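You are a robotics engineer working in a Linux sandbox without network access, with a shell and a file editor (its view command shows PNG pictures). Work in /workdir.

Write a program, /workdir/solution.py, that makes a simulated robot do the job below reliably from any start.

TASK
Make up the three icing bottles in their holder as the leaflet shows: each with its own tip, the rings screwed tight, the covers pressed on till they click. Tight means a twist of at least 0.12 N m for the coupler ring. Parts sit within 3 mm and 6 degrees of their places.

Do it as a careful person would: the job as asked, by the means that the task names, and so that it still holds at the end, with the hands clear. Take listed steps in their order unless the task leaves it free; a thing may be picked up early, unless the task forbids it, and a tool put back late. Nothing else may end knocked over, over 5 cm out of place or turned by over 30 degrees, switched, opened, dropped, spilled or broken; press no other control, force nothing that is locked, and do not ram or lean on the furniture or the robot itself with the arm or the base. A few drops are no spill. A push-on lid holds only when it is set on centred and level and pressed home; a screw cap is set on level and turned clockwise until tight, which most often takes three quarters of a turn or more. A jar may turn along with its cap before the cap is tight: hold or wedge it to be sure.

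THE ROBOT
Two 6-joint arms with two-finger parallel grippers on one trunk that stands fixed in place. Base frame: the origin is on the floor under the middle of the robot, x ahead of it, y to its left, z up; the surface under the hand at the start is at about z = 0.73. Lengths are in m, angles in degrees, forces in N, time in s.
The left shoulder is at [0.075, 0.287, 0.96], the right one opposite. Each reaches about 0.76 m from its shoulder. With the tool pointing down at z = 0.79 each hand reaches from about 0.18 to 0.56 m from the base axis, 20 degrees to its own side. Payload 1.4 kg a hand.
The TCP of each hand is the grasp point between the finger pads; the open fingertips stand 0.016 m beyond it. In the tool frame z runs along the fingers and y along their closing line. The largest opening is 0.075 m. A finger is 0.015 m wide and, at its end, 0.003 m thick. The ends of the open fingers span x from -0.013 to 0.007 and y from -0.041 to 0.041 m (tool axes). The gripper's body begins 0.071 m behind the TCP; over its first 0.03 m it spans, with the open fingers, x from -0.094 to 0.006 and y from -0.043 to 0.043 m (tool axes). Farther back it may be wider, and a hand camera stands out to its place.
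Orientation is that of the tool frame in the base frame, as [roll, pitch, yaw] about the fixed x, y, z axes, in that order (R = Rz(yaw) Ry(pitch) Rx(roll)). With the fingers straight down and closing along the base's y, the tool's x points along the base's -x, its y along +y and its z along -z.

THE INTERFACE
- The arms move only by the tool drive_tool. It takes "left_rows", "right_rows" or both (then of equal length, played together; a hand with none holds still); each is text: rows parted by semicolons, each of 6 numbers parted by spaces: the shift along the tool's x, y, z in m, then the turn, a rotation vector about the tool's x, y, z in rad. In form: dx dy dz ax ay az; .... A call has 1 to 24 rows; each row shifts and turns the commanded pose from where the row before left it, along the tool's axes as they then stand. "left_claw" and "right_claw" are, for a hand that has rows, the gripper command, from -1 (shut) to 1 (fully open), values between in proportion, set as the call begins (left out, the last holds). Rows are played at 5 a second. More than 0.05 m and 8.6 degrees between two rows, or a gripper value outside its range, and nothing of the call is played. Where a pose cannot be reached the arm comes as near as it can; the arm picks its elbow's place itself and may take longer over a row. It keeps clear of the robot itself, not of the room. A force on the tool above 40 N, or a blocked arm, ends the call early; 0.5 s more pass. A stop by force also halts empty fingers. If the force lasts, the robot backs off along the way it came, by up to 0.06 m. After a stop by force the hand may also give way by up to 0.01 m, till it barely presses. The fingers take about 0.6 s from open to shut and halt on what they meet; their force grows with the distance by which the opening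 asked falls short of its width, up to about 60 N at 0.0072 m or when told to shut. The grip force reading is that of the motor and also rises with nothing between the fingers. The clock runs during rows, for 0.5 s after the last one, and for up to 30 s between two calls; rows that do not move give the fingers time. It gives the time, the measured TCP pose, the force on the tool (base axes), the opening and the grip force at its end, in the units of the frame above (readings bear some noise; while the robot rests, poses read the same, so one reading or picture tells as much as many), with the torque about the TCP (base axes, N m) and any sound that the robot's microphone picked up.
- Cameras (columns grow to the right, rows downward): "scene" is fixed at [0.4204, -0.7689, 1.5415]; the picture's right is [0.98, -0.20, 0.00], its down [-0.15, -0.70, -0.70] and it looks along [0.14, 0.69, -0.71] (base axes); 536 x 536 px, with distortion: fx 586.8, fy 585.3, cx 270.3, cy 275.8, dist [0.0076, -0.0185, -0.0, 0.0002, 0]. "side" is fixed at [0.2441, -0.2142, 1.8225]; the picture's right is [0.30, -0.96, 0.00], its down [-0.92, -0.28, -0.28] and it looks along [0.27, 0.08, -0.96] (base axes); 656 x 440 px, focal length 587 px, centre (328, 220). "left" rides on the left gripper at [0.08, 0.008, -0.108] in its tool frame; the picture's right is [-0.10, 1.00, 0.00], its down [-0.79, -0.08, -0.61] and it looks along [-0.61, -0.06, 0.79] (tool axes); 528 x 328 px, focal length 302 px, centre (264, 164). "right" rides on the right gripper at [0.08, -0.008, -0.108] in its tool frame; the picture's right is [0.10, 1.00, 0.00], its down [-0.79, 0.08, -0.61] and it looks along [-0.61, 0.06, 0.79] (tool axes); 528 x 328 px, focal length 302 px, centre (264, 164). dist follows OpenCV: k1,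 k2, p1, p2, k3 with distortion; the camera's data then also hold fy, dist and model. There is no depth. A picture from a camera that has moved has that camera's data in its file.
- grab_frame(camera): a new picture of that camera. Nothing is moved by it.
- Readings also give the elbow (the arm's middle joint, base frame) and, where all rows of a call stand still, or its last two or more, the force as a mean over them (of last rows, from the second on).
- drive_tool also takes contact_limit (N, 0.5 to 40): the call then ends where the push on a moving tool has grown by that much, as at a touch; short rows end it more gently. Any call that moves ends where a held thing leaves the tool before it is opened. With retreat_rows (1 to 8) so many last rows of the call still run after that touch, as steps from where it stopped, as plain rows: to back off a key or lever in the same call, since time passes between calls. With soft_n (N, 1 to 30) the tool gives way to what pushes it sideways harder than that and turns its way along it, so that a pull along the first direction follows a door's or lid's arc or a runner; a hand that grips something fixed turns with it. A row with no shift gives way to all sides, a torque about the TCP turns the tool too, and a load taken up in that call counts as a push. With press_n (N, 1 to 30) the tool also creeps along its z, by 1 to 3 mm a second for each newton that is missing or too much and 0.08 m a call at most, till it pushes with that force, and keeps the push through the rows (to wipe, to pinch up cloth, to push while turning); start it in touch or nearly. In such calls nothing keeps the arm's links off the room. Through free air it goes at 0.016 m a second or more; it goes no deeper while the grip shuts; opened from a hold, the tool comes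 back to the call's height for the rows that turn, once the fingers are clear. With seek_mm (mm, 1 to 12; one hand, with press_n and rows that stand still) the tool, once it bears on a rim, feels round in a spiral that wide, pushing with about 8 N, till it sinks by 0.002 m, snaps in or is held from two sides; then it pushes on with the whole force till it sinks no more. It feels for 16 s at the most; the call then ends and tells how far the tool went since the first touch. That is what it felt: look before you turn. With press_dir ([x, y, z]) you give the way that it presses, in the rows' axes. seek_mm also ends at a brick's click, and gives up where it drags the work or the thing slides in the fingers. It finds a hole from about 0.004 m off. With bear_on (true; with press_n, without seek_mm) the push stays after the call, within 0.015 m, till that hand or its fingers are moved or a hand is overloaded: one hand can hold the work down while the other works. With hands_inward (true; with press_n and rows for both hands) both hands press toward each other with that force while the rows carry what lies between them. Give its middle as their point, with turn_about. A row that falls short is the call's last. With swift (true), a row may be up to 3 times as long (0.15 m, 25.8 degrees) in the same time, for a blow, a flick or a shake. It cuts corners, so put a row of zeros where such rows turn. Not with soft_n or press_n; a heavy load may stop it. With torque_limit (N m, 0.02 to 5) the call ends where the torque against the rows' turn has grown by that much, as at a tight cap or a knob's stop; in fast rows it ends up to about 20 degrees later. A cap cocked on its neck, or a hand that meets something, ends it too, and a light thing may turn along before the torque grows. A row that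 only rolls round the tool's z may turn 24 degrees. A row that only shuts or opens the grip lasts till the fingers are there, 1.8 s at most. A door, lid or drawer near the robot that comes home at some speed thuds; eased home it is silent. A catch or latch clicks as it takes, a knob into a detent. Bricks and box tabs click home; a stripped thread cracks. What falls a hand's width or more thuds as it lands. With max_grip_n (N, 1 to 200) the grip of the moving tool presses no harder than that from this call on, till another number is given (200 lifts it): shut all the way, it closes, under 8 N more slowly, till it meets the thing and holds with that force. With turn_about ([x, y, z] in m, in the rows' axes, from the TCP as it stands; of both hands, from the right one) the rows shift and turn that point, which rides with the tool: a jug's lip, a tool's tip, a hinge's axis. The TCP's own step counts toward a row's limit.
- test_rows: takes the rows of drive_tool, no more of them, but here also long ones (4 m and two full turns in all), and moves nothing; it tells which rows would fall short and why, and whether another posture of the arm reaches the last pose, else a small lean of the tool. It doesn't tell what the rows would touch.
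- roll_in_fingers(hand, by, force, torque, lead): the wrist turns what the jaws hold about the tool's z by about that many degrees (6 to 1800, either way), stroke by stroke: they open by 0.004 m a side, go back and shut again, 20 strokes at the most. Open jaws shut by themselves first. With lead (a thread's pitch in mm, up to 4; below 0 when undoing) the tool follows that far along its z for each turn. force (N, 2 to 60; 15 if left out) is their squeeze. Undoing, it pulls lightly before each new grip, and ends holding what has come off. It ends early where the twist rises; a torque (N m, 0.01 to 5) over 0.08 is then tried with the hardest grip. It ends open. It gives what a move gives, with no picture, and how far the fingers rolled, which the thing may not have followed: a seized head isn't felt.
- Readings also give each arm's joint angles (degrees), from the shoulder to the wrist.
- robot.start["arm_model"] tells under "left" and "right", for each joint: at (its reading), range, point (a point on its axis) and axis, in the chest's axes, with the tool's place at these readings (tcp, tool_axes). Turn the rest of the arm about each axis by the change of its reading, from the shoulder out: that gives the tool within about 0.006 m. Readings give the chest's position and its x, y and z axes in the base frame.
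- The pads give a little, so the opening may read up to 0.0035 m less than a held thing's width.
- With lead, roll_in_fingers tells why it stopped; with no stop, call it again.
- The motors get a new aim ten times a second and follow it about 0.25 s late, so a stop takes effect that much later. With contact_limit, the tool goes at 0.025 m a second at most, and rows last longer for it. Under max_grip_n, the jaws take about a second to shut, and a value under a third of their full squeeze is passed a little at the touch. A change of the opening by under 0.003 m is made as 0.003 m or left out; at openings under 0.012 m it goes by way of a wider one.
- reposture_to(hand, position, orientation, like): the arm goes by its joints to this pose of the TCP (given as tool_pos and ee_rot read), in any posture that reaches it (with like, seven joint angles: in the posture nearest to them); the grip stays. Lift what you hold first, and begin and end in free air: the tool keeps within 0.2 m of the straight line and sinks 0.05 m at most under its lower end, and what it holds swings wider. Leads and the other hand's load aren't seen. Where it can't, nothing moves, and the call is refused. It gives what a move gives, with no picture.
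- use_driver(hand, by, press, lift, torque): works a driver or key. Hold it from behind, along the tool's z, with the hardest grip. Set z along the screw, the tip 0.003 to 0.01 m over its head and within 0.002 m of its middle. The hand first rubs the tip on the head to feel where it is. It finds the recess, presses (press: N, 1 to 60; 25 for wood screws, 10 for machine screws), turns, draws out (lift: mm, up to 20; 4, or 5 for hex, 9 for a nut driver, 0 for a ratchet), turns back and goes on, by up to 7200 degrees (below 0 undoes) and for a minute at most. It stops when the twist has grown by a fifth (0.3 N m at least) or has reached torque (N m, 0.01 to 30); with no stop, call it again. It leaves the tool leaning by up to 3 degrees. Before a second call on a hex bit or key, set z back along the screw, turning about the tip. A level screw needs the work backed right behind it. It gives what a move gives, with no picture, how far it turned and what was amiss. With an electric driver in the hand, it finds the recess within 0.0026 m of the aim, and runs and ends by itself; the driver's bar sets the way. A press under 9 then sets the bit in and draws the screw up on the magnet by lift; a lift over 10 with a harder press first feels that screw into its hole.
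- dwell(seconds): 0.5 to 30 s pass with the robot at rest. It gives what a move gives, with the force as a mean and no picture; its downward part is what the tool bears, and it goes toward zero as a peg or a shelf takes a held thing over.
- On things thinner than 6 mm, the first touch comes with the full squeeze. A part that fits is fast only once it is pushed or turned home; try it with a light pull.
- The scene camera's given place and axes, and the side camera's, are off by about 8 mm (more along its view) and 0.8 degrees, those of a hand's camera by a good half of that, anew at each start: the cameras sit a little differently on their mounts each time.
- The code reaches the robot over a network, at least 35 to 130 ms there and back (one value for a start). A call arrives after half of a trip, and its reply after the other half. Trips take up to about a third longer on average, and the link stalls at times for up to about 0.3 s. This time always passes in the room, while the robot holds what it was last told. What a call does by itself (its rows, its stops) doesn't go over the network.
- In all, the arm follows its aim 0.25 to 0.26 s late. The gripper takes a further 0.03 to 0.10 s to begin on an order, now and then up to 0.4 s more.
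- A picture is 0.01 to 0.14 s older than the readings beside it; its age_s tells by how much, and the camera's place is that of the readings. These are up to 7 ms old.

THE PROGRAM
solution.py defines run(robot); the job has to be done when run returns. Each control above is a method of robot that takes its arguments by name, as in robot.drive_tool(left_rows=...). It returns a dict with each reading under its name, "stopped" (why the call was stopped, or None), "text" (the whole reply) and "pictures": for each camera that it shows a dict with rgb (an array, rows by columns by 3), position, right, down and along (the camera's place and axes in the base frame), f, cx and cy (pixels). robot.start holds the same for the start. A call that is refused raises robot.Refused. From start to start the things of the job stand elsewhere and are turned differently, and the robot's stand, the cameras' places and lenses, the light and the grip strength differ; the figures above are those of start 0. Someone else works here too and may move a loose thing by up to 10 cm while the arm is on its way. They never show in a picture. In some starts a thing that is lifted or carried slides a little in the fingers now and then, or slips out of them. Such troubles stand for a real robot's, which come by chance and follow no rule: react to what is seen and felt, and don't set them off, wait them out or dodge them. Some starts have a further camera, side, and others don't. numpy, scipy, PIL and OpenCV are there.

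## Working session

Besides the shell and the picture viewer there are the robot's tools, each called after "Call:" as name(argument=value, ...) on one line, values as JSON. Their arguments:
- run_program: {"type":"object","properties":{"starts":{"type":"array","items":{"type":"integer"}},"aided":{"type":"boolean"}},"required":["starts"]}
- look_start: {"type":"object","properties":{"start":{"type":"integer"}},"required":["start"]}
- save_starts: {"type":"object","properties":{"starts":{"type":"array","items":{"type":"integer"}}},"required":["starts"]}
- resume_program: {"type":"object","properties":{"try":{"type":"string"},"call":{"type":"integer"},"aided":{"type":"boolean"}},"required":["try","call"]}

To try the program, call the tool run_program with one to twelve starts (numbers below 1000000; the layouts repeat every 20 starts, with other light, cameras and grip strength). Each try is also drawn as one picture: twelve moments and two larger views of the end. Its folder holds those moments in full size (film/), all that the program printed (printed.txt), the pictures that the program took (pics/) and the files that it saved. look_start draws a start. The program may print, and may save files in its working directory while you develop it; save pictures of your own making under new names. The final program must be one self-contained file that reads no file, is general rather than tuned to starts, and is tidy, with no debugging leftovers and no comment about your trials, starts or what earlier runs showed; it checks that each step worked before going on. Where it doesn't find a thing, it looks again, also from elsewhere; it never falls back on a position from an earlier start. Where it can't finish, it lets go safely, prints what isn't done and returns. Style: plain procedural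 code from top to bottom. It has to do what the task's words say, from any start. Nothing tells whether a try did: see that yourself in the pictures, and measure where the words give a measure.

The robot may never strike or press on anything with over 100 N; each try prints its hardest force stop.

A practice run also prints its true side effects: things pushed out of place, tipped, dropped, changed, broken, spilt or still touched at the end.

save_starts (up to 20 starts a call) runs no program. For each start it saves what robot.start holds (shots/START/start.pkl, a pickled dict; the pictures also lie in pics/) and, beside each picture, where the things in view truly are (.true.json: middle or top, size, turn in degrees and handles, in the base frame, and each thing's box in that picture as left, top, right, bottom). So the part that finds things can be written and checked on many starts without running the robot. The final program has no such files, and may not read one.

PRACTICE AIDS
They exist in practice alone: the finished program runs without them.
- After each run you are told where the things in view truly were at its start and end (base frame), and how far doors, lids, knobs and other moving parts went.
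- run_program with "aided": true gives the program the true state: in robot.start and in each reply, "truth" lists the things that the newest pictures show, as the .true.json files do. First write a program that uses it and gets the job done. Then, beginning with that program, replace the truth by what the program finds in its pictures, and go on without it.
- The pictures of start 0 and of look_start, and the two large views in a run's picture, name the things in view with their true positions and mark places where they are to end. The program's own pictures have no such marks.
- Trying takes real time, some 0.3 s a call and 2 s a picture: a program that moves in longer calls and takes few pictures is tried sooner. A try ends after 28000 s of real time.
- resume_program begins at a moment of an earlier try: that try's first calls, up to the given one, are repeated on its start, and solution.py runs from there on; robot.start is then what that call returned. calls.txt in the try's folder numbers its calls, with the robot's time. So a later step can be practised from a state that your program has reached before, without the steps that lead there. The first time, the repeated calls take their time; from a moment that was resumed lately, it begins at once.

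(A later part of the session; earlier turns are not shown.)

```bash
cd /workdir && cat src/a_model.py src/b_filter.py
```

```text
"""Make up three icing bottles in their holder.

The hand cameras match outlines of the known parts to the edges in their pictures. One filter
holds where every part is and how far each arm truly lies from its readings.
"""
import itertools
import re

import cv2
import numpy as np
from scipy.spatial.transform import Rotation

HANDS = ("left", "right")
UP = np.array([0.0, 0.0, 1.0])
TABLE = 0.73

# The leaflet: each bottle's tip, and the bottle's pocket counted leftward from the middle one.
LEAFLET = {"yellow": ("black", -1), "green": ("silver", 0), "pink": ("gold", 1)}

# ---------------------------------------------------------------- shapes (mm)

# Turned parts: (height, half flat side, radius, is a visible line), from the foot up the outside.
PROFILES = {
    "bottle": [(0, 13.5, 0, 0), (0, 13.5, 8.3, 0), (71.7, 13.5, 8.3, 1), (79.8, 13.5, 8.3, 0),
               (86.8, 0, 17, 0), (86.9, 0, 14.3, 0), (99, 0, 14.3, 0), (99, 0, 10, 0),
               (108.5, 0, 9, 0), (110.5, 0, 7.8, 0), (110.5, 0, 5.7, 1), (100, 0, 5.7, 0)],
    "tip": [(0, 0, 0, 0), (0, 0, 10.8, 1), (0, 0, 14.2, 0), (1.5, 0, 14.1, 0), (1.6, 0, 12.4, 0),
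            (10, 0, 11.7, 0), (41.7, 0, 4, 0), (41.7, 0, 3.2, 1), (40, 0, 3.2, 0)],
    "ring": [(0, 0, 12.8, 0), (0, 0, 15.5, 1), (0, 0, 18.7, 0), (13.2, 0, 18.8, 0),
             (16.2, 0, 17.1, 0), (16.2, 0, 12.8, 1), (13, 0, 12.8, 0)],
    "cover": [(0, 0, 0, 0), (0, 0, 8.3, 1), (0, 0, 10.1, 1), (16.3, 0, 9.9, 0),
              (19.8, 0, 7.8, 0), (19.8, 0, 0, 0)],
}
# How far each kind's axis may lean from upright when it has fallen and come to rest (degrees).
RESTS = {"bottle": (0, 90), "tip": (0, 104), "ring": (0, 90, 180), "cover": (0, 90, 180)}
HOLDER = (42, 128, 45)  # half depth, half length, height
POCKET_PITCH, POCKET_HALF, POCKET_FLOOR = 82, 23.3, 9
DOT_RADIUS, DOT_HEIGHT = 10, 23.2
BOARD = (118.8, 368.5, 8)
# A finger's outline in the tool frame: (x, distance out from its pad, z).
FINGER = np.array([(-39, 0, -24.6), (-6.9, 0, 14.4), (5, 0, 16), (5.9, 2.7, 16),
                   (6, 7.6, -11.5), (6.3, 20.5, -42.9)])
RADII = {"holder": 42, "bottle": 22, "tip": 13, "ring": 19, "cover": 10}
# Balls that hold each kind: (height of the centre, radius).
BALLS = {"holder": (23, 137), "bottle": (55, 63), "tip": (20, 26), "ring": (8, 21),
         "cover": (10, 16), "hand": (-60, 130), "board": (0, 0)}


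# ---------------------------------------------------------------- poses

def pose(position=(0, 0, 0), turn=(0, 0, 0)):
    """The 4x4 pose of a position and a rotation vector or matrix."""
    out = np.eye(4)
    out[:3, :3] = turn if np.ndim(turn) == 2 else cv2.Rodrigues(np.array(turn, float))[0]
    out[:3, 3] = position
    return out


def inverse(a):
    return pose(-a[:3, 3] @ a[:3, :3], a[:3, :3].T)


def carry(a, points):
    return np.asarray(points) @ a[:3, :3].T + a[:3, 3]


def nudged(a, twist):
    """Pose a, shifted and turned about its own origin along the base axes."""
    return pose(a[:3, 3] + twist[:3], pose(turn=twist[3:])[:3, :3] @ a[:3, :3])


def gap(a, b):
    """The twist that nudges pose a to pose b."""
    turn = Rotation.from_matrix(b[:3, :3] @ a[:3, :3].T).as_rotvec()
    return np.r_[b[:3, 3] - a[:3, 3], turn]


def raised(a, height):
    return pose(UP * height) @ a


def spun(degrees):
    return pose(turn=UP * np.radians(degrees))


def tool_at(position, yaw, tilt):
    """A tool that heads along yaw, its fingers tilted forward from straight down (degrees)."""
    down = pose(turn=(0, np.pi - np.radians(tilt), 0))
    return pose(position) @ spun(yaw) @ down


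def heading(a):
    return np.degrees(np.arctan2(-a[0, 1], a[1, 1]))


def lean(a):
    return np.degrees(np.arccos(np.clip(a[2, 2], -1, 1)))


def is_lying(a):
    return 45 < lean(a) < 135


def norm(a):
    return np.linalg.norm(a, axis=-1)


# ---------------------------------------------------------------- outlines and solids

def turned_mesh(kind, sides=48):
    angle = (np.arange(sides) + 0.5) * 2 * np.pi / sides
    circle = np.c_[np.cos(angle), np.sin(angle)]
    return np.array([np.c_[flat * np.sign(circle) + radius * circle, np.full(sides, z)]
                     for z, flat, radius, _ in PROFILES[kind]])


MESHES = {kind: turned_mesh(kind) for kind in PROFILES}


def lowest(thing, at):
    """The height of the lowest point of a thing at this pose."""
    return carry(at, MESHES[thing["kind"]] / 1000)[..., 2].min() if thing["kind"] in MESHES else 0


def rectangle(y, half_x, half_y, z):
    return np.array([(sx * half_x, y + sy * half_y, z)
                     for sx, sy in ((-1, -1), (1, -1), (1, 1), (-1, 1))], float)


def outline(thing, eye):
    """Both ends of the lines that a thing may show to an eye, in its own frame (mm)."""
    kind = thing["kind"]
    if kind in PROFILES:
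        here = MESHES[kind]
        beside = np.roll(here, -1, 1)
        normal = np.cross(beside[1:] - here[:-1], here[1:] - beside[:-1])
        middle = (here[1:] + here[:-1] + beside[1:] + beside[:-1]) / 4
        facing = (normal * (eye - middle)).sum(2) > 0
        marked = np.array([row[3] for row in PROFILES[kind][1:-1]], bool)[:, None]
        along = facing != np.roll(facing, 1, 1)
        around = (facing[1:] != facing[:-1]) | (marked & facing[1:])
        return (np.r_[here[:-1][along], here[1:-1][around]],
                np.r_[here[1:][along], beside[1:-1][around]])
    if kind == "hand":
        fingers = [(FINGER + (0, thing["width"] * 500, 0)) * (1, sign, 1) for sign in (-1, 1)]
        return np.vstack([f[:-1] for f in fingers]), np.vstack([f[1:] for f in fingers])
    if kind == "board":
        start = rectangle(0, *BOARD)
        end = np.roll(start, -1, 0)
        middle = (start + end)[:, :2] / 2
        near = (middle * (eye[:2] - middle)).sum(1) > 0
        drop = np.outer(near, UP * BOARD[2])
        return start - drop, end - drop
    loops = [rectangle(0, *HOLDER[:2], 0), rectangle(0, *HOLDER)]
    angle = np.arange(24) * np.pi / 12
    for y in (-POCKET_PITCH, 0, POCKET_PITCH):
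        loops.append(rectangle(y, POCKET_HALF, POCKET_HALF, HOLDER[2]))
        loops.append(np.c_[np.full(24, -HOLDER[0] - 0.3), y + DOT_RADIUS * np.cos(angle),
                           DOT_HEIGHT + DOT_RADIUS * np.sin(angle)])
    return (np.vstack(loops + loops[:1]),
            np.vstack([np.roll(loop, -1, 0) for loop in loops] + loops[1:2]))


def least(*values):
    return np.min(np.broadcast_arrays(*values), axis=0)


def depth_inside(thing, points):
    """About how deep points of a thing's own frame lie in it; negative outside (mm)."""
    kind = thing["kind"]
    x, y, z = np.abs(points[..., 0]), np.abs(points[..., 1]), points[..., 2]
    if kind == "hand":
        x, out = points[..., 0], y - thing["width"] * 500
        thick = np.interp(z, (-60, -43, -11.5, 16), (27, 22, 8, 3))
        finger = least(out, thick - out, 6.5 - x, 16.5 - z, z + 75, (x + 20 - 0.85 * z) * 0.76,
                       x + 90)
        rack = least(8 - x, x + 94, np.maximum(45, thing["width"] * 500 + 27) - y, -52 - z, z + 101)
        wrist = least(40 - np.hypot(x + 45, y), -100 - z, z + 250)
        stalk = least(7 - np.hypot(y, z + 108), x, 80 - x)
        camera = 24 - np.sqrt((x - 86) ** 2 + y ** 2 + (z + 116) ** 2)
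        return np.max([finger, rack, wrist, stalk, camera], axis=0)
    if kind == "board":
        return least(BOARD[0] - x, BOARD[1] - y, BOARD[2] - z)
    if kind == "holder":
        pocket = np.maximum(x, np.minimum(y, np.abs(y - POCKET_PITCH))) - POCKET_HALF
        return least(HOLDER[0] - x, HOLDER[1] - y, z, HOLDER[2] - z,
                     np.maximum(pocket, POCKET_FLOOR - z))
    rows = np.array(PROFILES[kind], float)
    flank = rows[1:np.argmax(rows[:, 0]) + 1]
    heights = flank[:, 0] + np.arange(len(flank)) * 1e-3
    flat, radius = np.interp(z, heights, flank[:, 1]), np.interp(z, heights, flank[:, 2])
    wall = radius - np.hypot(np.maximum(x - flat, 0), np.maximum(y - flat, 0))
    hole = np.hypot(x, y) - rows[-1, 2] if kind == "ring" else np.inf
    return least(wall, z, heights[-1] - z, hole)


# ---------------------------------------------------------------- the arms

JOINTS = [0, 1, 3, 4, 5, 6]  # the third entry of the readings is no joint


def arm_chain(hand, angles):
    """The tool pose at these joint angles, and its twist for a radian of each joint."""
    moved, points, axes = hand["chest"], [], []
    for point, axis, change in zip(hand["points"], hand["axes"], np.radians(angles - hand["zero"])):
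        points.append(carry(moved, point))
        axes.append(moved[:3, :3] @ axis)
        turn = pose(turn=axis * change)
        turn[:3, 3] = point - turn[:3, :3] @ point
        moved = moved @ turn
    tool = moved @ hand["tool"]
    return tool, np.r_[np.cross(axes, tool[:3, 3] - np.array(points)).T, np.array(axes).T]


def solve_arm(hand, goal, angles=None, bend=25):
    """Joint angles that put the tool at the goal with the elbow bent at least so far, or None."""
    angles = hand["zero"] if angles is None else angles
    low, high = hand["limits"].T.copy()
    low[2] = bend
    for _ in range(20):
        tool, jacobian = arm_chain(hand, angles)
        miss = gap(tool, goal)
        if norm(miss[:3]) < 3e-4 and norm(miss[3:]) < 2e-3:
            return angles
        step = np.linalg.solve(jacobian.T @ jacobian + 1e-5 * np.eye(6), jacobian.T @ miss)
        step *= min(1, 0.4 / np.abs(step).max())
        angles = np.clip(angles + np.degrees(step), low, high)
    return None


def error_terms(hand, angles):
    """How the unknowns of an arm twist its tool: joint zeros, wrist, stand and passing play."""
    tool, jacobian = arm_chain(hand, angles)
    return np.hstack([jacobian, np.kron(np.eye(2), tool[:3, :3]), np.eye(6), np.eye(6)])


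# ---------------------------------------------------------------- the filter

def spread(shift, turn):
    """Variances of a pose from its spread in mm and in degrees, each one value or three."""
    return np.r_[np.ones(3) * shift / 1000, np.ones(3) * np.radians(turn)] ** 2


PLAY = spread(0.9, 0.25)
ARM_DOUBT = np.r_[np.radians([0.6, 0.7, 0.7, 1.3, 1.3, 1.3]) ** 2,
                  spread(3, (1.2, 1.2, 2.5)), spread(4, 0.5), PLAY]


def add_frame(world, variances, **frame):
    """Enter a hand, camera or thing, with its unknowns, in the filter."""
    size = len(world["doubt"])
    frame["slots"] = np.arange(size, size + len(variances))
    world["doubt"] = np.pad(world["doubt"], (0, len(variances)))
    world["doubt"][frame["slots"], frame["slots"]] = variances
    world["frames"].append(frame)
    return frame


def attach(world, thing, parent, link, variances):
    """Say anew where a thing is on its parent (None for the base), and how surely."""
    thing.update(parent=parent, link=link, known=True)
    world["doubt"][thing["slots"]] = world["doubt"][:, thing["slots"]] = 0
    loosen(world, thing, variances)


def loosen(world, thing, variances):
    """Add to the doubt about a thing's pose, along the base axes."""
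    axes = np.kron(np.eye(2), where(thing)[:3, :3])
    world["doubt"][np.ix_(thing["slots"], thing["slots"])] += axes.T * variances @ axes


def where(frame):
    """The best guess of a frame's true pose."""
    if frame["kind"] == "hand":
        return nudged(frame["read"], frame["terms"] @ frame["errors"])
    return frame["link"] if frame["parent"] is None else where(frame["parent"]) @ frame["link"]


def sensitivity(world, frame):
    """The twist of a frame about the base origin for a unit of each unknown."""
    out = np.zeros((6, len(world["doubt"])))
    while frame is not None:
        at = where(frame)
        is_hand = frame["kind"] == "hand"
        own = frame["terms"] if is_hand else np.kron(np.eye(2), at[:3, :3])
        out[:, frame["slots"]] = np.r_[own[:3] + np.cross(at[:3, 3], own[3:].T).T, own[3:]]
        frame = None if is_hand else frame["parent"]
    return out


def correct(world, change):
    for frame in world["frames"]:
        step = change[frame["slots"]]
        if frame["kind"] == "hand":
            frame["errors"] = frame["errors"] + step
        else:
            frame["link"] = frame["link"] @ pose(step[:3], step[3:])


def snapshot(world):
    return [dict(frame) for frame in world["frames"]], world["doubt"].copy()


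def restore(world, saved):
    for frame, old in zip(world["frames"], saved[0]):
        frame.update(old)
    world["doubt"] = saved[1].copy()


def known_things(world):
    return [frame for frame in world["frames"] if frame.get("known")]


def standing_things(world):
    return [thing for thing in known_things(world)
            if thing["parent"] is None or thing["parent"]["kind"] != "hand"]


# ---------------------------------------------------------------- pictures

CHANNELS = np.float32([[0.33, 0.33, 0.33], [1, -1, 0], [0.5, 0.5, -1]]).T


def camera_pose(picture):
    axes = np.array([picture["right"], picture["down"], picture["along"]]).T
    return pose(picture["position"], Rotation.from_matrix(axes).as_matrix())


def make_view(picture, camera):
    smooth = cv2.GaussianBlur(picture["rgb"].astype(np.float32), (0, 0), 0.6)
    return {"camera": camera, "image": smooth, "focal": picture["f"],
            "centre": np.array([picture["cx"], picture["cy"]]) - 0.5}


def project(view, eye, points):
    local = carry(inverse(eye), points)
    return local[..., :2] / np.maximum(local[..., 2:], 1e-3) * view["focal"] + view["centre"]


def in_picture(view, pixels):
    size = view["image"].shape[1::-1]
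    return ((pixels > 2) & (pixels < np.subtract(size, 3))).all(-1)


def covered_by(thing, at, eye, points, margin):
    """Which points a thing at this pose covers, seen from the eye, by more than a margin (mm)."""
    length = norm(eye[:3, 3] - points)
    ray = (eye[:3, 3] - points) / length[:, None]
    height, radius = np.array(BALLS[thing["kind"]]) / 1000
    offset = carry(at, UP * height) - points
    nearest = (offset * ray).sum(1)
    half = np.sqrt(np.maximum(radius ** 2 - norm(offset) ** 2 + nearest ** 2, 0))
    first, last = np.maximum(nearest - half, 0.001), np.minimum(nearest + half, length - 0.04)
    covered = first < last
    if covered.any():
        steps = np.linspace(0, 1, min(60, int(radius / 0.0012))) ** 1.5
        along = first[covered, None] + (last - first)[covered, None] * steps
        inside = carry(inverse(at), points[covered, None] + along[..., None] * ray[covered, None])
        covered[covered.copy()] = depth_inside(thing, inside * 1000).max(1) > margin
    return covered


def hidden(world, eye, points, own=None):
    """Which points are covered, seen from the eye, by the known things or by a hand."""
    covered = np.zeros(len(points), bool)
    for thing in known_things(world) + [world[name] for name in HANDS]:
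        if thing is not own or thing["kind"] != "hand":
            margin = 0.15 if thing is own else -0.8 if thing["kind"] == "hand" else 0
            rest = ~covered
            covered[rest] = covered_by(thing, where(thing), eye, points[rest], margin)
    return covered


def outline_points(view, eye, thing, at, spacing=2.5):
    """Points and directions along a thing's outline, about evenly spaced in the picture."""
    start, end = (carry(at, ends / 1000)
                  for ends in outline(thing, carry(inverse(at), eye[:3, 3]) * 1000))
    length = norm(project(view, eye, start) - project(view, eye, end))
    length = np.minimum(length, norm(end - start) * (400 if thing["kind"] == "board" else 5000))
    total = np.r_[0, np.cumsum(length)]
    marks = np.arange(spacing / 2, total[-1], spacing)
    line = np.searchsorted(total, marks) - 1
    runs = (end - start)[line]
    points = start[line] + runs * ((marks - total[line]) / length[line])[:, None]
    return points, runs / norm(runs)[:, None]


def visible_outline(world, view, thing):
    """The part of a thing's outline that the picture should show, in the thing's own frame."""
    eye, at = where(view["camera"]), where(thing)
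    points, runs = outline_points(view, eye, thing, at)
    keep = in_picture(view, project(view, eye, points)) & (carry(inverse(eye), points)[:, 2] > 0.04)
    keep[keep] = ~hidden(world, eye, points[keep], thing)
    return carry(inverse(at), points[keep]), runs[keep] @ at[:3, :3]


def pixels_and_normals(view, eye, points, runs):
    pixels = project(view, eye, points)
    along = project(view, eye, points + runs * 1e-4) - pixels
    along /= norm(along)[..., None] + 1e-12
    return pixels, along[..., ::-1] * (-1, 1)


def faintest_edge(thing):
    """The contrast at which an edge of this thing half counts: silver mirrors what is around it."""
    return 0.03 if thing["name"] == "silver tip" else 0.06


def nearest_edges(view, pixels, normals, reach, faintest):
    """For each pixel, how far along its normal the likeliest edge lies, and how clear it is."""
    far = np.ceil(2.5 * reach) + 1
    steps = np.arange(-far, far + 0.1, 0.5)
    colours = 0
    for aside in (-1, 0, 1):
        spots = pixels + aside * normals[:, ::-1] * (1, -1)
        spots = (spots[:, None] + steps[:, None] * normals[:, None]).astype(np.float32)
        colours = colours + cv2.remap(view["image"], spots, None, cv2.INTER_LINEAR,
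                                      borderMode=cv2.BORDER_REPLICATE) / 3
    slope = norm((colours[:, 2:] - colours[:, :-2]) @ CHANNELS)
    contrast = (slope / (colours[:, 1:-1].mean(2) + 25))[:, 1:-1] ** 2
    before, here, after = slope[:, :-2], slope[:, 1:-1], slope[:, 2:]
    clear = contrast / (contrast + faintest ** 2) * ((here >= after) & (here > before))
    offset = steps[2:-2] + 0.25 * np.clip(
        (before - after) / np.minimum(before - 2 * here + after, -1e-6), -1, 1)
    best = np.arange(len(pixels)), (clear * np.exp(-0.5 * (offset / reach) ** 2)).argmax(1)
    return offset[best], clear[best]


def outline_slack(eye, points, pixels):
    """How far, as a twist, an outline may mislead: blur makes a thing seem nearer or farther."""
    middle = points.mean(0)
    about = np.eye(6)
    about[:3, 3:] = np.cross(np.eye(3), middle)
    size = norm(pixels - pixels.mean(0)).mean()
    ray = np.r_[middle - eye[:3, 3], 0, 0, 0] * (0.006 + 0.45 / size)
    turn = 0.15 + 20 / size
    return about @ np.diag(spread(0.15, turn)) @ about.T + np.outer(ray, ray)


def measure(world, view, thing, fit, first_reach):
    """Find the edges near a thing's outline, and how they depend on the filter's unknowns."""
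    eye, at = where(view["camera"]), where(thing)
    points, runs = carry(at, fit["shown"][0]), fit["shown"][1] @ at[:3, :3].T
    points = points + fit["off"][:3] + np.cross(fit["off"][3:], points)
    pixels, normals = pixels_and_normals(view, eye, points, runs)
    local = carry(inverse(eye), points)
    pull = normals * view["focal"] / local[:, 2:]
    pull = np.c_[pull, -(pull * local[:, :2]).sum(1) / local[:, 2]] @ eye[:3, :3].T
    rows = np.c_[pull, np.cross(points, pull)]
    twist = sensitivity(world, thing) - sensitivity(world, view["camera"])
    slack = outline_slack(eye, points, pixels) * (thing["kind"] != "hand")
    unsure = np.sqrt(((rows @ (twist @ world["doubt"] @ twist.T + slack)) * rows).sum(1).mean())
    reach = max(1, 0.7 * fit["reach"]) if "reach" in fit else np.clip(unsure, 1.5, first_reach)
    offset, clear = nearest_edges(view, pixels, normals, reach, faintest_edge(thing))
    fit.update(rows=rows, twist=twist, slack=slack, reach=reach, clear=clear,
               offset=offset + rows @ fit["off"], share=np.mean(clear * np.exp(-0.5 * offset ** 2)))


def match(world, view, things, reach=7, guess=0):
    """Update the filter so that these things' outlines lie on the picture's edges.

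    Gives for each thing that is in sight the share of its outline that does, and its length.
    """
    prior, total = world["doubt"], np.zeros(len(world["doubt"])) + guess
    correct(world, total)
    fits = {thing["name"]: {"off": np.zeros(6)} for thing in things}
    for turn in range(7):
        seen = {}
        for thing in things:
            fit = fits[thing["name"]]
            if turn % 3 == 0:
                fit["shown"] = visible_outline(world, view, thing)
            if len(fit["shown"][0]) >= 8:
                measure(world, view, thing, fit, reach)
                seen[thing["name"]] = fit
        step = np.zeros_like(total)
        for _ in range(3):
            weight, push = np.zeros_like(prior), np.zeros_like(total)
            for fit in seen.values():
                rows, twist, noise = fit["rows"], fit["twist"], fit["reach"]
                miss = (fit["offset"] - rows @ (twist @ step + fit["off"])) / noise
                weighted = rows.T * fit["clear"] / (1 + 2 * miss ** 2) ** 2 / (1.2 * noise) ** 2
                weighted = np.linalg.solve(np.eye(6) + weighted @ rows @ fit["slack"], weighted)
                fit["weighted"] = weighted
                weight += twist.T @ (weighted @ rows) @ twist
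                push += twist.T @ (weighted @ fit["offset"])
            gain = np.linalg.solve(np.eye(len(prior)) + prior @ weight, prior)
            step = gain @ (push + weight @ total) - total
            for fit in seen.values():
                left = fit["offset"] - fit["rows"] @ (fit["twist"] @ step)
                fit["off"] = fit["slack"] @ (fit["weighted"] @ left)
        correct(world, step)
        total += step
    world["doubt"] = (gain + gain.T) / 2
    return {name: (fit["share"], len(fit["offset"])) for name, fit in seen.items()}


def overall(fits, things=None):
    """The share of all the outlines, or of these things' outlines, that lies on edges."""
    names = fits if things is None else [thing["name"] for thing in things]
    chosen = [fits[name] for name in names if name in fits]
    return sum(share * size for share, size in chosen) / (sum(size for _, size in chosen) + 1e-9)


def edge_map(view, blur, faintest=0.06):
    """How strongly each pixel's edge runs, by doubled direction."""
    across, down = (cv2.Sobel(view["image"], cv2.CV_32F, *axis) / 8 @ CHANNELS
                    for axis in ((1, 0), (0, 1)))
    xx, yy, xy = (across ** 2).sum(2), (down ** 2).sum(2), (across * down).sum(2)
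    scale = xx + yy + (0.8 * faintest * (view["image"].mean(2) + 25)) ** 2
    return cv2.GaussianBlur(np.dstack([xx - yy, 2 * xy]) / scale[..., None], (0, 0), blur)


def read_map(image, pixels):
    column = np.clip(np.rint(pixels[..., 0]), 0, image.shape[1] - 1).astype(int)
    row = np.clip(np.rint(pixels[..., 1]), 0, image.shape[0] - 1).astype(int)
    return image[row, column]


def edge_scores(view, edges, eye, points, runs, shifts):
    """How well an outline meets the edges for each of many shifts in space."""
    normals = pixels_and_normals(view, eye, points, runs)[1]
    doubled = np.c_[normals[:, 0] ** 2 - normals[:, 1] ** 2, 2 * normals.prod(1)]
    pixels = project(view, eye, points + shifts.reshape(len(shifts), -1, 3))
    return ((read_map(edges, pixels) * doubled).sum(2) * in_picture(view, pixels)).mean(1)


def grid(*ranges):
    return np.array(list(itertools.product(*ranges)), float)


def rough_guess(world, view, things):
    """A change of the unknowns that brings these things, moving as one, near their edges."""
    eye = where(view["camera"])
    shown = [(where(thing), *visible_outline(world, view, thing)) for thing in things]
    points = np.vstack([carry(at, local) for at, local, _ in shown])
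    runs = np.vstack([along @ at[:3, :3].T for at, _, along in shown])
    if len(points) < 8:
        return 0
    some = slice(None, None, len(points) // 250 + 1)
    points, runs = points[some], runs[some]
    twist = sensitivity(world, things[0]) - sensitivity(world, view["camera"])
    doubt = twist @ world["doubt"] @ twist.T + 1e-12 * np.eye(6)
    chance, middle, spreads = np.random.default_rng(0), np.zeros(6), doubt * 2
    for blur in (5, 4, 3, 2, 1.5):
        tried = chance.multivariate_normal(middle, spreads, 1000, check_valid="ignore")
        shifts = tried[:, None, :3] + np.cross(tried[:, None, 3:], points)
        edges = edge_map(view, blur, faintest_edge(things[0]))
        scores = edge_scores(view, edges, eye, points, runs, shifts)
        best = tried[np.argsort(scores)[-25:]]
        middle, spreads = best.mean(0), np.cov(best.T) + 0.1 * spreads
    return world["doubt"] @ twist.T @ np.linalg.solve(doubt, middle)
```

```bash
cd /workdir && cat src/c_move.py src/d_look.py
```

```text
# ---------------------------------------------------------------- readings and moves

class Trouble(Exception):
    """A step that went wrong, and may be tried again."""


class NotFound(Exception):
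    """A thing that no lookout shows."""


def new_world(robot):
    """The filter with both hands and their cameras, as the robot starts."""
    start = robot.start
    world = {"robot": robot, "frames": [], "doubt": np.zeros((0, 0)), "clicks": 0}
    for name in HANDS:
        model = start["arm_model"][name]
        axes = np.array(model["axis"], float)[JOINTS]
        limits = np.array(model["range"], float)[JOINTS] + (6, -6)
        tool = Rotation.from_matrix(np.transpose(model["tool_axes"])).as_matrix()
        hand = world[name] = add_frame(
            world, ARM_DOUBT, kind="hand", name=name, errors=np.zeros(24),
            held=None, grip=0, slipped=False,
            chest=pose(start["chest position"], np.transpose(start["chest axes"])),
            points=np.array(model["point"])[JOINTS], axes=axes / norm(axes)[:, None],
            zero=np.array(model["at"])[JOINTS], limits=limits, tool=pose(model["tcp"], tool),
            read=read_pose(start, name), aim=read_pose(start, name))
        hand["mount"] = inverse(hand["read"]) @ camera_pose(start["pictures"][name])
        hand["camera"] = add_frame(world, spread((3, 3, 5), 0.35), kind="camera", name=name,
                                   parent=hand, link=hand["mount"], colours={})
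    names = ["holder", "board"]
    names += [f"{kind} {number}" for kind in ("ring", "cover") for number in "123"]
    for colour, (finish, _) in LEAFLET.items():
        names += [colour + " bottle", finish + " tip"]
    for name in names:
        kind = next(word for word in name.split() if word in BALLS)
        world[name] = add_frame(world, np.zeros(6), kind=kind, name=name, known=False, parent=None,
                                link=pose((0.5, 0, TABLE)), rests=[0], done=False)
    take_readings(world, start)
    return world


def read_pose(reply, name):
    turn = Rotation.from_euler("xyz", reply[name + "_ee_rot"], degrees=True)
    return pose(reply[name + "_tool_pos"], turn.as_matrix())


def take_readings(world, reply):
    """Note a reply's readings; the play that was seen in an arm fades as it moves on."""
    for name in HANDS:
        hand, read = world[name], read_pose(reply, name)
        moved = gap(hand["read"], read)
        keep = np.exp(-norm(moved[:3]) / 0.1 - norm(moved[3:]) / 0.5)
        slots = hand["slots"][-6:]
        world["doubt"][slots] *= keep
        world["doubt"][:, slots] *= keep
        world["doubt"][slots, slots] += (1 - keep ** 2) * PLAY
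        angles = np.array(reply[name + "_joint angles"])[JOINTS]
        hand.update(read=read, angles=angles, terms=error_terms(hand, angles),
                    errors=hand["errors"] * np.r_[np.ones(18), np.full(6, keep)],
                    width=reply[name + "_width"], torque=reply[name + "_moment"][2])
    world["clicks"] += len(re.findall("heard:.*(?:snap|click)", reply.get("text", "")))


def snap(world, hand):
    """A new picture from a hand's camera."""
    picture = world["robot"].grab_frame(camera=hand["name"])["pictures"][hand["name"]]
    hand["read"] = camera_pose(picture) @ inverse(hand["mount"])
    return make_view(picture, hand["camera"])


def between(a, b, step=0.03, turn=6):
    """Poses from just after a up to b, no more than a step (m) and a turn (degrees) apart."""
    twist = gap(a, b)
    count = int(max(norm(twist[:3]) / step, np.degrees(norm(twist[3:])) / turn)) + 1
    return [nudged(a, twist * (k + 1) / count) for k in range(count)]


def play(world, hand, aims, **options):
    """Lead a hand's command through these poses; gives the last reply."""
    name = hand["name"]
    for first in range(0, len(aims), 24):
        rows = []
        for aim in aims[first:first + 24]:
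            row = np.round(gap(hand["aim"], aim).reshape(2, 3) @ hand["aim"][:3, :3], 4)
            rows.append(" ".join(f"{value:.4f}" for value in row.ravel()))
            hand["aim"] = hand["aim"] @ pose(*row)
        reply = world["robot"].drive_tool(**{name + "_rows": "; ".join(rows)}, **options)
        take_readings(world, reply)
        reply["short"] = bool(reply["stopped"]) or "out of reach" in reply["text"]
        if reply["short"]:
            hand["aim"] = hand["read"] if reply["stopped"] else aim_for(hand, where(hand))
        lost = "left the tool" in reply["text"] or hand["width"] < hand["grip"] - 0.006
        if hand["held"] and lost:
            hand["slipped"] = True
            raise Trouble("the " + hand["held"]["name"] + " slipped out")
        if reply["short"]:
            take_readings(world, world["robot"].dwell(seconds=0.5))
            break
    return reply


STIFFNESS = np.array([80, 80, 80, 10, 10, 10])  # N m for a radian of each joint
BOTTLE_WEIGHT = 2


def aim_for(hand, goal, push=0):
    """The command at which the soft arm truly holds the tool at the goal, pushing down (N)."""
    angles = solve_arm(hand, goal, hand["angles"])
    angles = hand["angles"] if angles is None else angles
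    tool, jacobian = arm_chain(hand, angles)
    weight = BOTTLE_WEIGHT if hand["held"] and hand["held"]["kind"] == "bottle" else 0
    bent = arm_chain(hand, angles + np.degrees(jacobian[2] * (weight - push) / STIFFNESS))[0]
    return nudged(nudged(goal, -error_terms(hand, angles) @ hand["errors"]), gap(tool, bent))


def recall_aim(hand):
    """A free arm rests near its command: mend the note of it where a stop has put that off."""
    rest = aim_for(hand, where(hand))
    lag = gap(rest, hand["aim"])
    excess = max(norm(lag[:3]) / 0.016, np.degrees(norm(lag[3:])) / 2.2)
    if excess > 1:
        hand["aim"] = nudged(rest, 0.3 * lag / excess)


def move(world, hand, goals, step=0.03, turn=6, push=0, **options):
    """Go in straight lines through these true poses, and come to rest."""
    aims = [hand["aim"]]
    for goal in goals:
        aim = aim_for(hand, goal, push)
        if norm(gap(aims[-1], aim)) > 1e-4:
            aims += between(aims[-1], aim, step, turn)
    return play(world, hand, aims[1:] + aims[-1:] * 3, **options)


def settle(world, hand, goal, level, height):
    """Make up for the joints' friction till the tool truly stands at the goal."""
    for tries in range(16):
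        miss = gap(where(hand), goal)
        worst = max(norm(miss[:2]) / level, abs(miss[2]) / height, np.degrees(norm(miss[3:])) / 0.8)
        if worst < max(1, tries / 8):
            return
        play(world, hand, between(hand["aim"], nudged(hand["aim"], 0.7 * miss), 0.005))
    raise Trouble("the " + hand["name"] + " hand does not get to its place")


def bearing(hand):
    """How far the command lies below where the tool would float (m)."""
    return aim_for(hand, where(hand))[2, 3] - hand["aim"][2, 3]


def lower(world, hand, goal):
    """Go straight down in short steps till at the goal or held up."""
    for _ in range(60):
        miss = gap(where(hand), goal)
        if miss[2] > -0.0008 or bearing(hand) > 0.016:
            break
        nudge = 0.6 * miss
        nudge[2] = np.clip(nudge[2], -0.003, -0.001)
        play(world, hand, between(hand["aim"], nudged(hand["aim"], nudge), 0.002))


def set_jaws(world, hand, opening, force=200):
    """Open or shut the jaws to this opening (m), squeezing with this force (N) at the most."""
    claw = float(np.clip(opening / 0.0375 - 1, -1, 1))
    return play(world, hand, [hand["aim"]], max_grip_n=force, **{hand["name"] + "_claw": claw})


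# ---------------------------------------------------------------- finding things

# Colours against the board's, in logarithms: brightness, red over green, and both over blue.
COLOURS = {"pink bottle": (0, 0.52, 0.15), "green bottle": (-0.1, -0.23, 0.63),
           "yellow bottle": (0.05, 0.19, 1.04), "black tip": (-1.5, 0, -0.03),
           "silver tip": (-0.05, 0.08, 0.12), "gold tip": (-0.4, 0.24, 0.85),
           "ring": (0.3, 0.05, 0.07), "cover": (-0.45, -0.42, -0.54)}
# Where each kind shows its colour: lowest and highest point, and radius (mm).
FACES = {"bottle": (20, 60, 22), "tip": (8, 26, 9), "ring": (6, 14, 18), "cover": (6, 16, 10)}
# How bright the middle of an upright thing's top looks, at the least and at the most.
TOPS = {"silver tip": (-9, -0.5), "ring": (-9, 0.2), "cover": (-0.3, 9)}
# How each kind is sought: the side of a tile and the step in it (m), the blur (px), and its yaws.
SWEEPS = {"board": (0.24, 0.008, 2, range(-30, 31, 2)),
          "holder": (0.12, 0.008, 3, range(-50, 51, 10)),
          "bottle": (0.06, 0.003, 2, range(-45, 45, 15)), "tip": (0.04, 0.0016, 1, [0]),
          "ring": (0.04, 0.002, 1.2, [0]), "cover": (0.04, 0.002, 1.2, [0])}


def surface(world, points):
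    """The height of the board, or of the table beside it, under these points."""
    board = world["board"]
    local = np.abs(carry(inverse(where(board)), points)[..., :2]) * 1000
    return TABLE + BOARD[2] / 1000 * ((local < BOARD[:2]).all(-1) | (not board["known"]))


def note_backgrounds(world, view):
    """Keep the colours that the board and the table before it have to this camera."""
    eye = where(view["camera"])
    for name, depths in (("board", range(-100, 101, 20)), ("table", range(-220, -139, 10))):
        spots = grid(depths, range(-350, 351, 20), [BOARD[2]]) / 1000
        points = carry(where(world["board"]), spots)
        pixels = project(view, eye, points)
        pixels = pixels[in_picture(view, pixels) & ~hidden(world, eye, points)]
        if world["board"]["known"] and len(pixels) > 20:
            view["camera"]["colours"][name] = np.median(read_map(view["image"], pixels), 0)


def log_colour(colour, white):
    return np.log((colour + 4) / (white + 4)) @ CHANNELS


def colour_scores(world, view, thing, at, shifts):
    """How well the picture has a thing's colours where it would be, for each of many shifts."""
    kind = thing["kind"]
    if kind not in FACES:
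        return np.ones(len(shifts))
    eye, name = where(view["camera"]), thing["name"] if thing["name"] in COLOURS else kind
    low, high, radius = FACES[kind]
    height, angle = grid(np.linspace(low, high, 3), (-0.4, 0, 0.4)).T
    angle = angle + np.arctan2(*carry(inverse(at), eye[:3, 3])[1::-1])
    face = np.c_[radius * np.cos(angle), radius * np.sin(angle), height]
    points = carry(at, np.r_[face, [UP * PROFILES[kind][-2][0]]] / 1000)
    seen = read_map(view["image"], project(view, eye, points + shifts[:, None]))
    backgrounds = view["camera"]["colours"]
    casts = np.outer((0, 0.8) if is_lying(at) else (0,), (1, 0, 0))  # a flank turned up is lit
    if kind == "tip" and lean(at) < 45 and surface(world, at[:3, 3] + shifts).min() == TABLE:
        table = backgrounds.get("table", backgrounds["board"])  # metal mirrors what it stands on
        casts = np.outer((0, 0.5, 1), log_colour(table, backgrounds["board"]))
    colours = log_colour(seen, backgrounds["board"]) - casts[:, None, None]
    leeway = 1.6 if kind == "cover" else 1  # nothing else is blue
    miss = norm((colours[:, :, :-1] - COLOURS[name]) / (0.5, 0.15, 0.25)) / leeway
    darkest, brightest = TOPS[name] if name in TOPS and lean(at) < 45 else (-9, 9)
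    top = colours[:, :, -1, 0]
    return (np.exp(-0.5 * miss ** 2).mean(2) * (darkest < top) * (top < brightest)).max(0)


def likely_places(world, view, thing, reach, rest):
    """Poses within reach of a thing's last place at which the picture may show it, best first."""
    tile, step, blur, yaws = SWEEPS[thing["kind"]]
    yaws = range(0, 360, 15) if rest % 180 else yaws
    tipped = pose(turn=(0, np.radians(rest), 0))
    tipped = raised(tipped, -lowest(thing, tipped))
    eye, edges = where(view["camera"]), edge_map(view, blur, faintest_edge(thing))
    steps, count = np.arange(-tile / 2, tile / 2, step), np.ceil(reach / tile - 0.5)
    shifts, tiles = grid(steps, steps, [0]), np.arange(-count, count + 1) * tile
    places = []
    for x, y in grid(tiles, tiles) + where(thing)[:2, 3]:
        spots = shifts + (x, y, TABLE)
        if not 0.25 < x < 0.75 or not in_picture(view, project(view, eye, spots)).any():
            continue
        if thing["kind"] != "board":
            shifts[:, 2] = surface(world, spots) - TABLE
        for yaw in yaws:
            at = pose((x, y, TABLE)) @ spun(yaw) @ tipped
            colour = colour_scores(world, view, thing, at, shifts)
            if colour.max() > 0.4:
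                points, runs = outline_points(view, eye, thing, at, 1.5 * blur + 1)
                keep = ~covered_by(thing, at, eye, points, 0.15)
                scores = edge_scores(view, edges, eye, points[keep], runs[keep], shifts) * colour
                places.append((scores.max(), pose(shifts[scores.argmax()]) @ at))
    return [at for _, at in sorted(places, key=lambda place: -place[0])]


def room_for(world, thing, at):
    """How far a thing that stood at this pose would stay from the others (m)."""
    gaps = [-depth_inside(other, carry(inverse(where(other)) @ at, UP * 0.008) * 1000)
            for other in standing_things(world)
            if other["parent"] is None and other is not thing and other["kind"] != "board"]
    return (min(gaps, default=1000) - RADII[thing["kind"]]) / 1000


def find(world, view, thing, reach, beat=0):
    """Seek a standing thing in a picture; it is entered if it fits well, and better than beat."""
    eye, last, first = where(view["camera"]), where(thing), snapshot(world)
    middle = UP * BALLS[thing["kind"]][0] / 1000
    thing["known"] = False
    places = []
    for rest in thing["rests"]:
        places += itertools.islice((
            at for at in likely_places(world, view, thing, reach, rest)
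            if thing["kind"] == "board" or room_for(world, thing, at) > -0.004
            and not hidden(world, eye, carry(at, [middle])).any()), 4)
    best, found, chosen = max(0.5, beat), {}, first
    for at in places:
        _, _, blur, yaws = SWEEPS[thing["kind"]]
        turn = 10 if len(yaws) > 1 or is_lying(at) else 0
        attach(world, thing, None, at, spread((40, 40, 0.1), (0.05, 0.05, turn)))
        fits = match(world, view, [thing], 2.5 * blur)
        share, size = fits.get(thing["name"], (0, 0))
        share *= min(1, 1.6 * colour_scores(world, view, thing, where(thing), np.zeros((1, 3)))[0])
        if thing["kind"] != "board":
            strayed = surface(world, at[:3, 3]) == TABLE and norm(gap(last, at)[:2]) > 0.04
            share -= 0.12 * strayed + 0.08 * is_lying(at)
            share *= size > 0.5 * len(outline_points(view, eye, thing, at)[0])
            share *= room_for(world, thing, where(thing)) > -0.004
        if share > best:
            best, found, chosen = share, fits, snapshot(world)
        restore(world, first)
    restore(world, chosen)
    return found


def tell_rest(world, views, thing):
    """Choose how a found thing rests, by the length of outline that these pictures bear out.

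    It is no longer known if they bear out no way at all.
    """
    thing["known"] = False
    first = chosen = snapshot(world)
    places = [at for view in views for rest in thing["rests"]
              for at in likely_places(world, view, thing, 0.02, rest)[:3]]
    end_over_end = pose(UP * BALLS[thing["kind"]][0] / 500, (np.pi, 0, 0))
    best = -4
    for at in places + [at @ end_over_end for at in places if abs(lean(at) - 90) < 1]:
        attach(world, thing, None, at, spread((10, 10, 0.1), (0.05, 0.05, 10)))
        worth = 0
        for view in views:
            loosen(world, thing, spread((1, 1, 0), 0))
            share, size = match(world, view, [thing], 3).get(thing["name"], (0, 0))
            worth += (share - 0.55) * size
        if worth and worth > best and room_for(world, thing, where(thing)) > -0.004:
            best, chosen = worth, snapshot(world)
        restore(world, first)
    restore(world, chosen)


# ---------------------------------------------------------------- looking

def calibrate_camera(world, hand):
    """Find how a camera sits on its mount from the fingers in its picture."""
    view = snap(world, hand)
    camera = hand["camera"]
    eye = where(camera)
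    points, runs = outline_points(view, eye, hand, where(hand), 5)
    shifts = grid(range(-12, 13), range(-12, 13), range(-16, 17, 2)) / 1000
    scores = edge_scores(view, edge_map(view, 1.5), eye, points, runs, -shifts @ eye[:3, :3].T)
    camera["link"] = camera["link"] @ pose(shifts[scores.argmax()])
    return overall(match(world, view, [hand]))


def loosen_grip(world, thing, shift, turn):
    """Allow that a held thing has slid (mm) and swung (degrees) between the pads."""
    back, lever = thing["link"][:3, :3].T, np.cross(np.eye(3), -thing["link"][:3, 3])
    mapping = np.block([[back, back @ lever], [0 * back, back]])
    variances = spread((shift, 0.1 * shift, shift), (0.3 * turn, turn, 0.3 * turn))
    world["doubt"][np.ix_(thing["slots"], thing["slots"])] += mapping * variances @ mapping.T


def refit(world, view, things, fits, first, guess=0):
    """Fit these things anew from another guess; go back to the first fit unless that is better."""
    again = match(world, view, things, 3, guess)
    if overall(again) > max(0.45, overall(fits, things) + 0.06):
        fits.update(again)
    else:
        restore(world, first)


def fit_standing(world, view, hand):
    """Fit the things that stand; where they fit badly, the arm has more play than usual."""
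    before, things = snapshot(world), standing_things(world)
    fits = match(world, view, things)
    if fits and overall(fits) < 0.65:
        first = snapshot(world)
        restore(world, before)
        slots = hand["slots"][-6:]
        world["doubt"][slots, slots] += 16 * PLAY
        refit(world, view, things, fits, first, rough_guess(world, view, things))
    return fits


def fit_held(world, view, thing):
    """Fit a held thing, which may have rolled ahead or back, slid or swung between the pads."""
    loosen_grip(world, thing, 0.4, 0.7)
    before, tool = snapshot(world), where(thing["parent"])
    forward = carry(spun(heading(tool)), (1, 0, 0)) @ tool[:3, :3]
    fits = match(world, view, [thing])
    for roll in (0.003, -0.003, 0.006, -0.006) if fits else ():
        first = snapshot(world)
        restore(world, before)
        thing["link"] = pose(roll * forward) @ thing["link"]
        loosen_grip(world, thing, 1.5, 1)
        refit(world, view, [thing], fits, first)
    if view["camera"]["parent"] is thing["parent"] and overall(fits) < 0.65:
        first = snapshot(world)
        loosen_grip(world, thing, 4, 8)
        refit(world, view, [thing], fits, first, rough_guess(world, view, [thing]))
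    return fits


def look(world, hand):
    """Take a picture and fit all that is known to it, following what has slid or been moved.

    Gives the picture, and how well each thing in sight fits it.
    """
    view = snap(world, hand)
    fits = fit_standing(world, view, hand)
    for name in HANDS:
        if world[name]["held"]:
            fits.update(fit_held(world, view, world[name]["held"]))
    note_backgrounds(world, view)
    for thing in standing_things(world):
        share, size = fits.get(thing["name"], (1, 0))
        if share < 0.52 and size > 15 and thing["parent"] is None and thing["kind"] != "board":
            fits.update(find(world, view, thing, 0.13, share + 0.15))
    return view, fits
```

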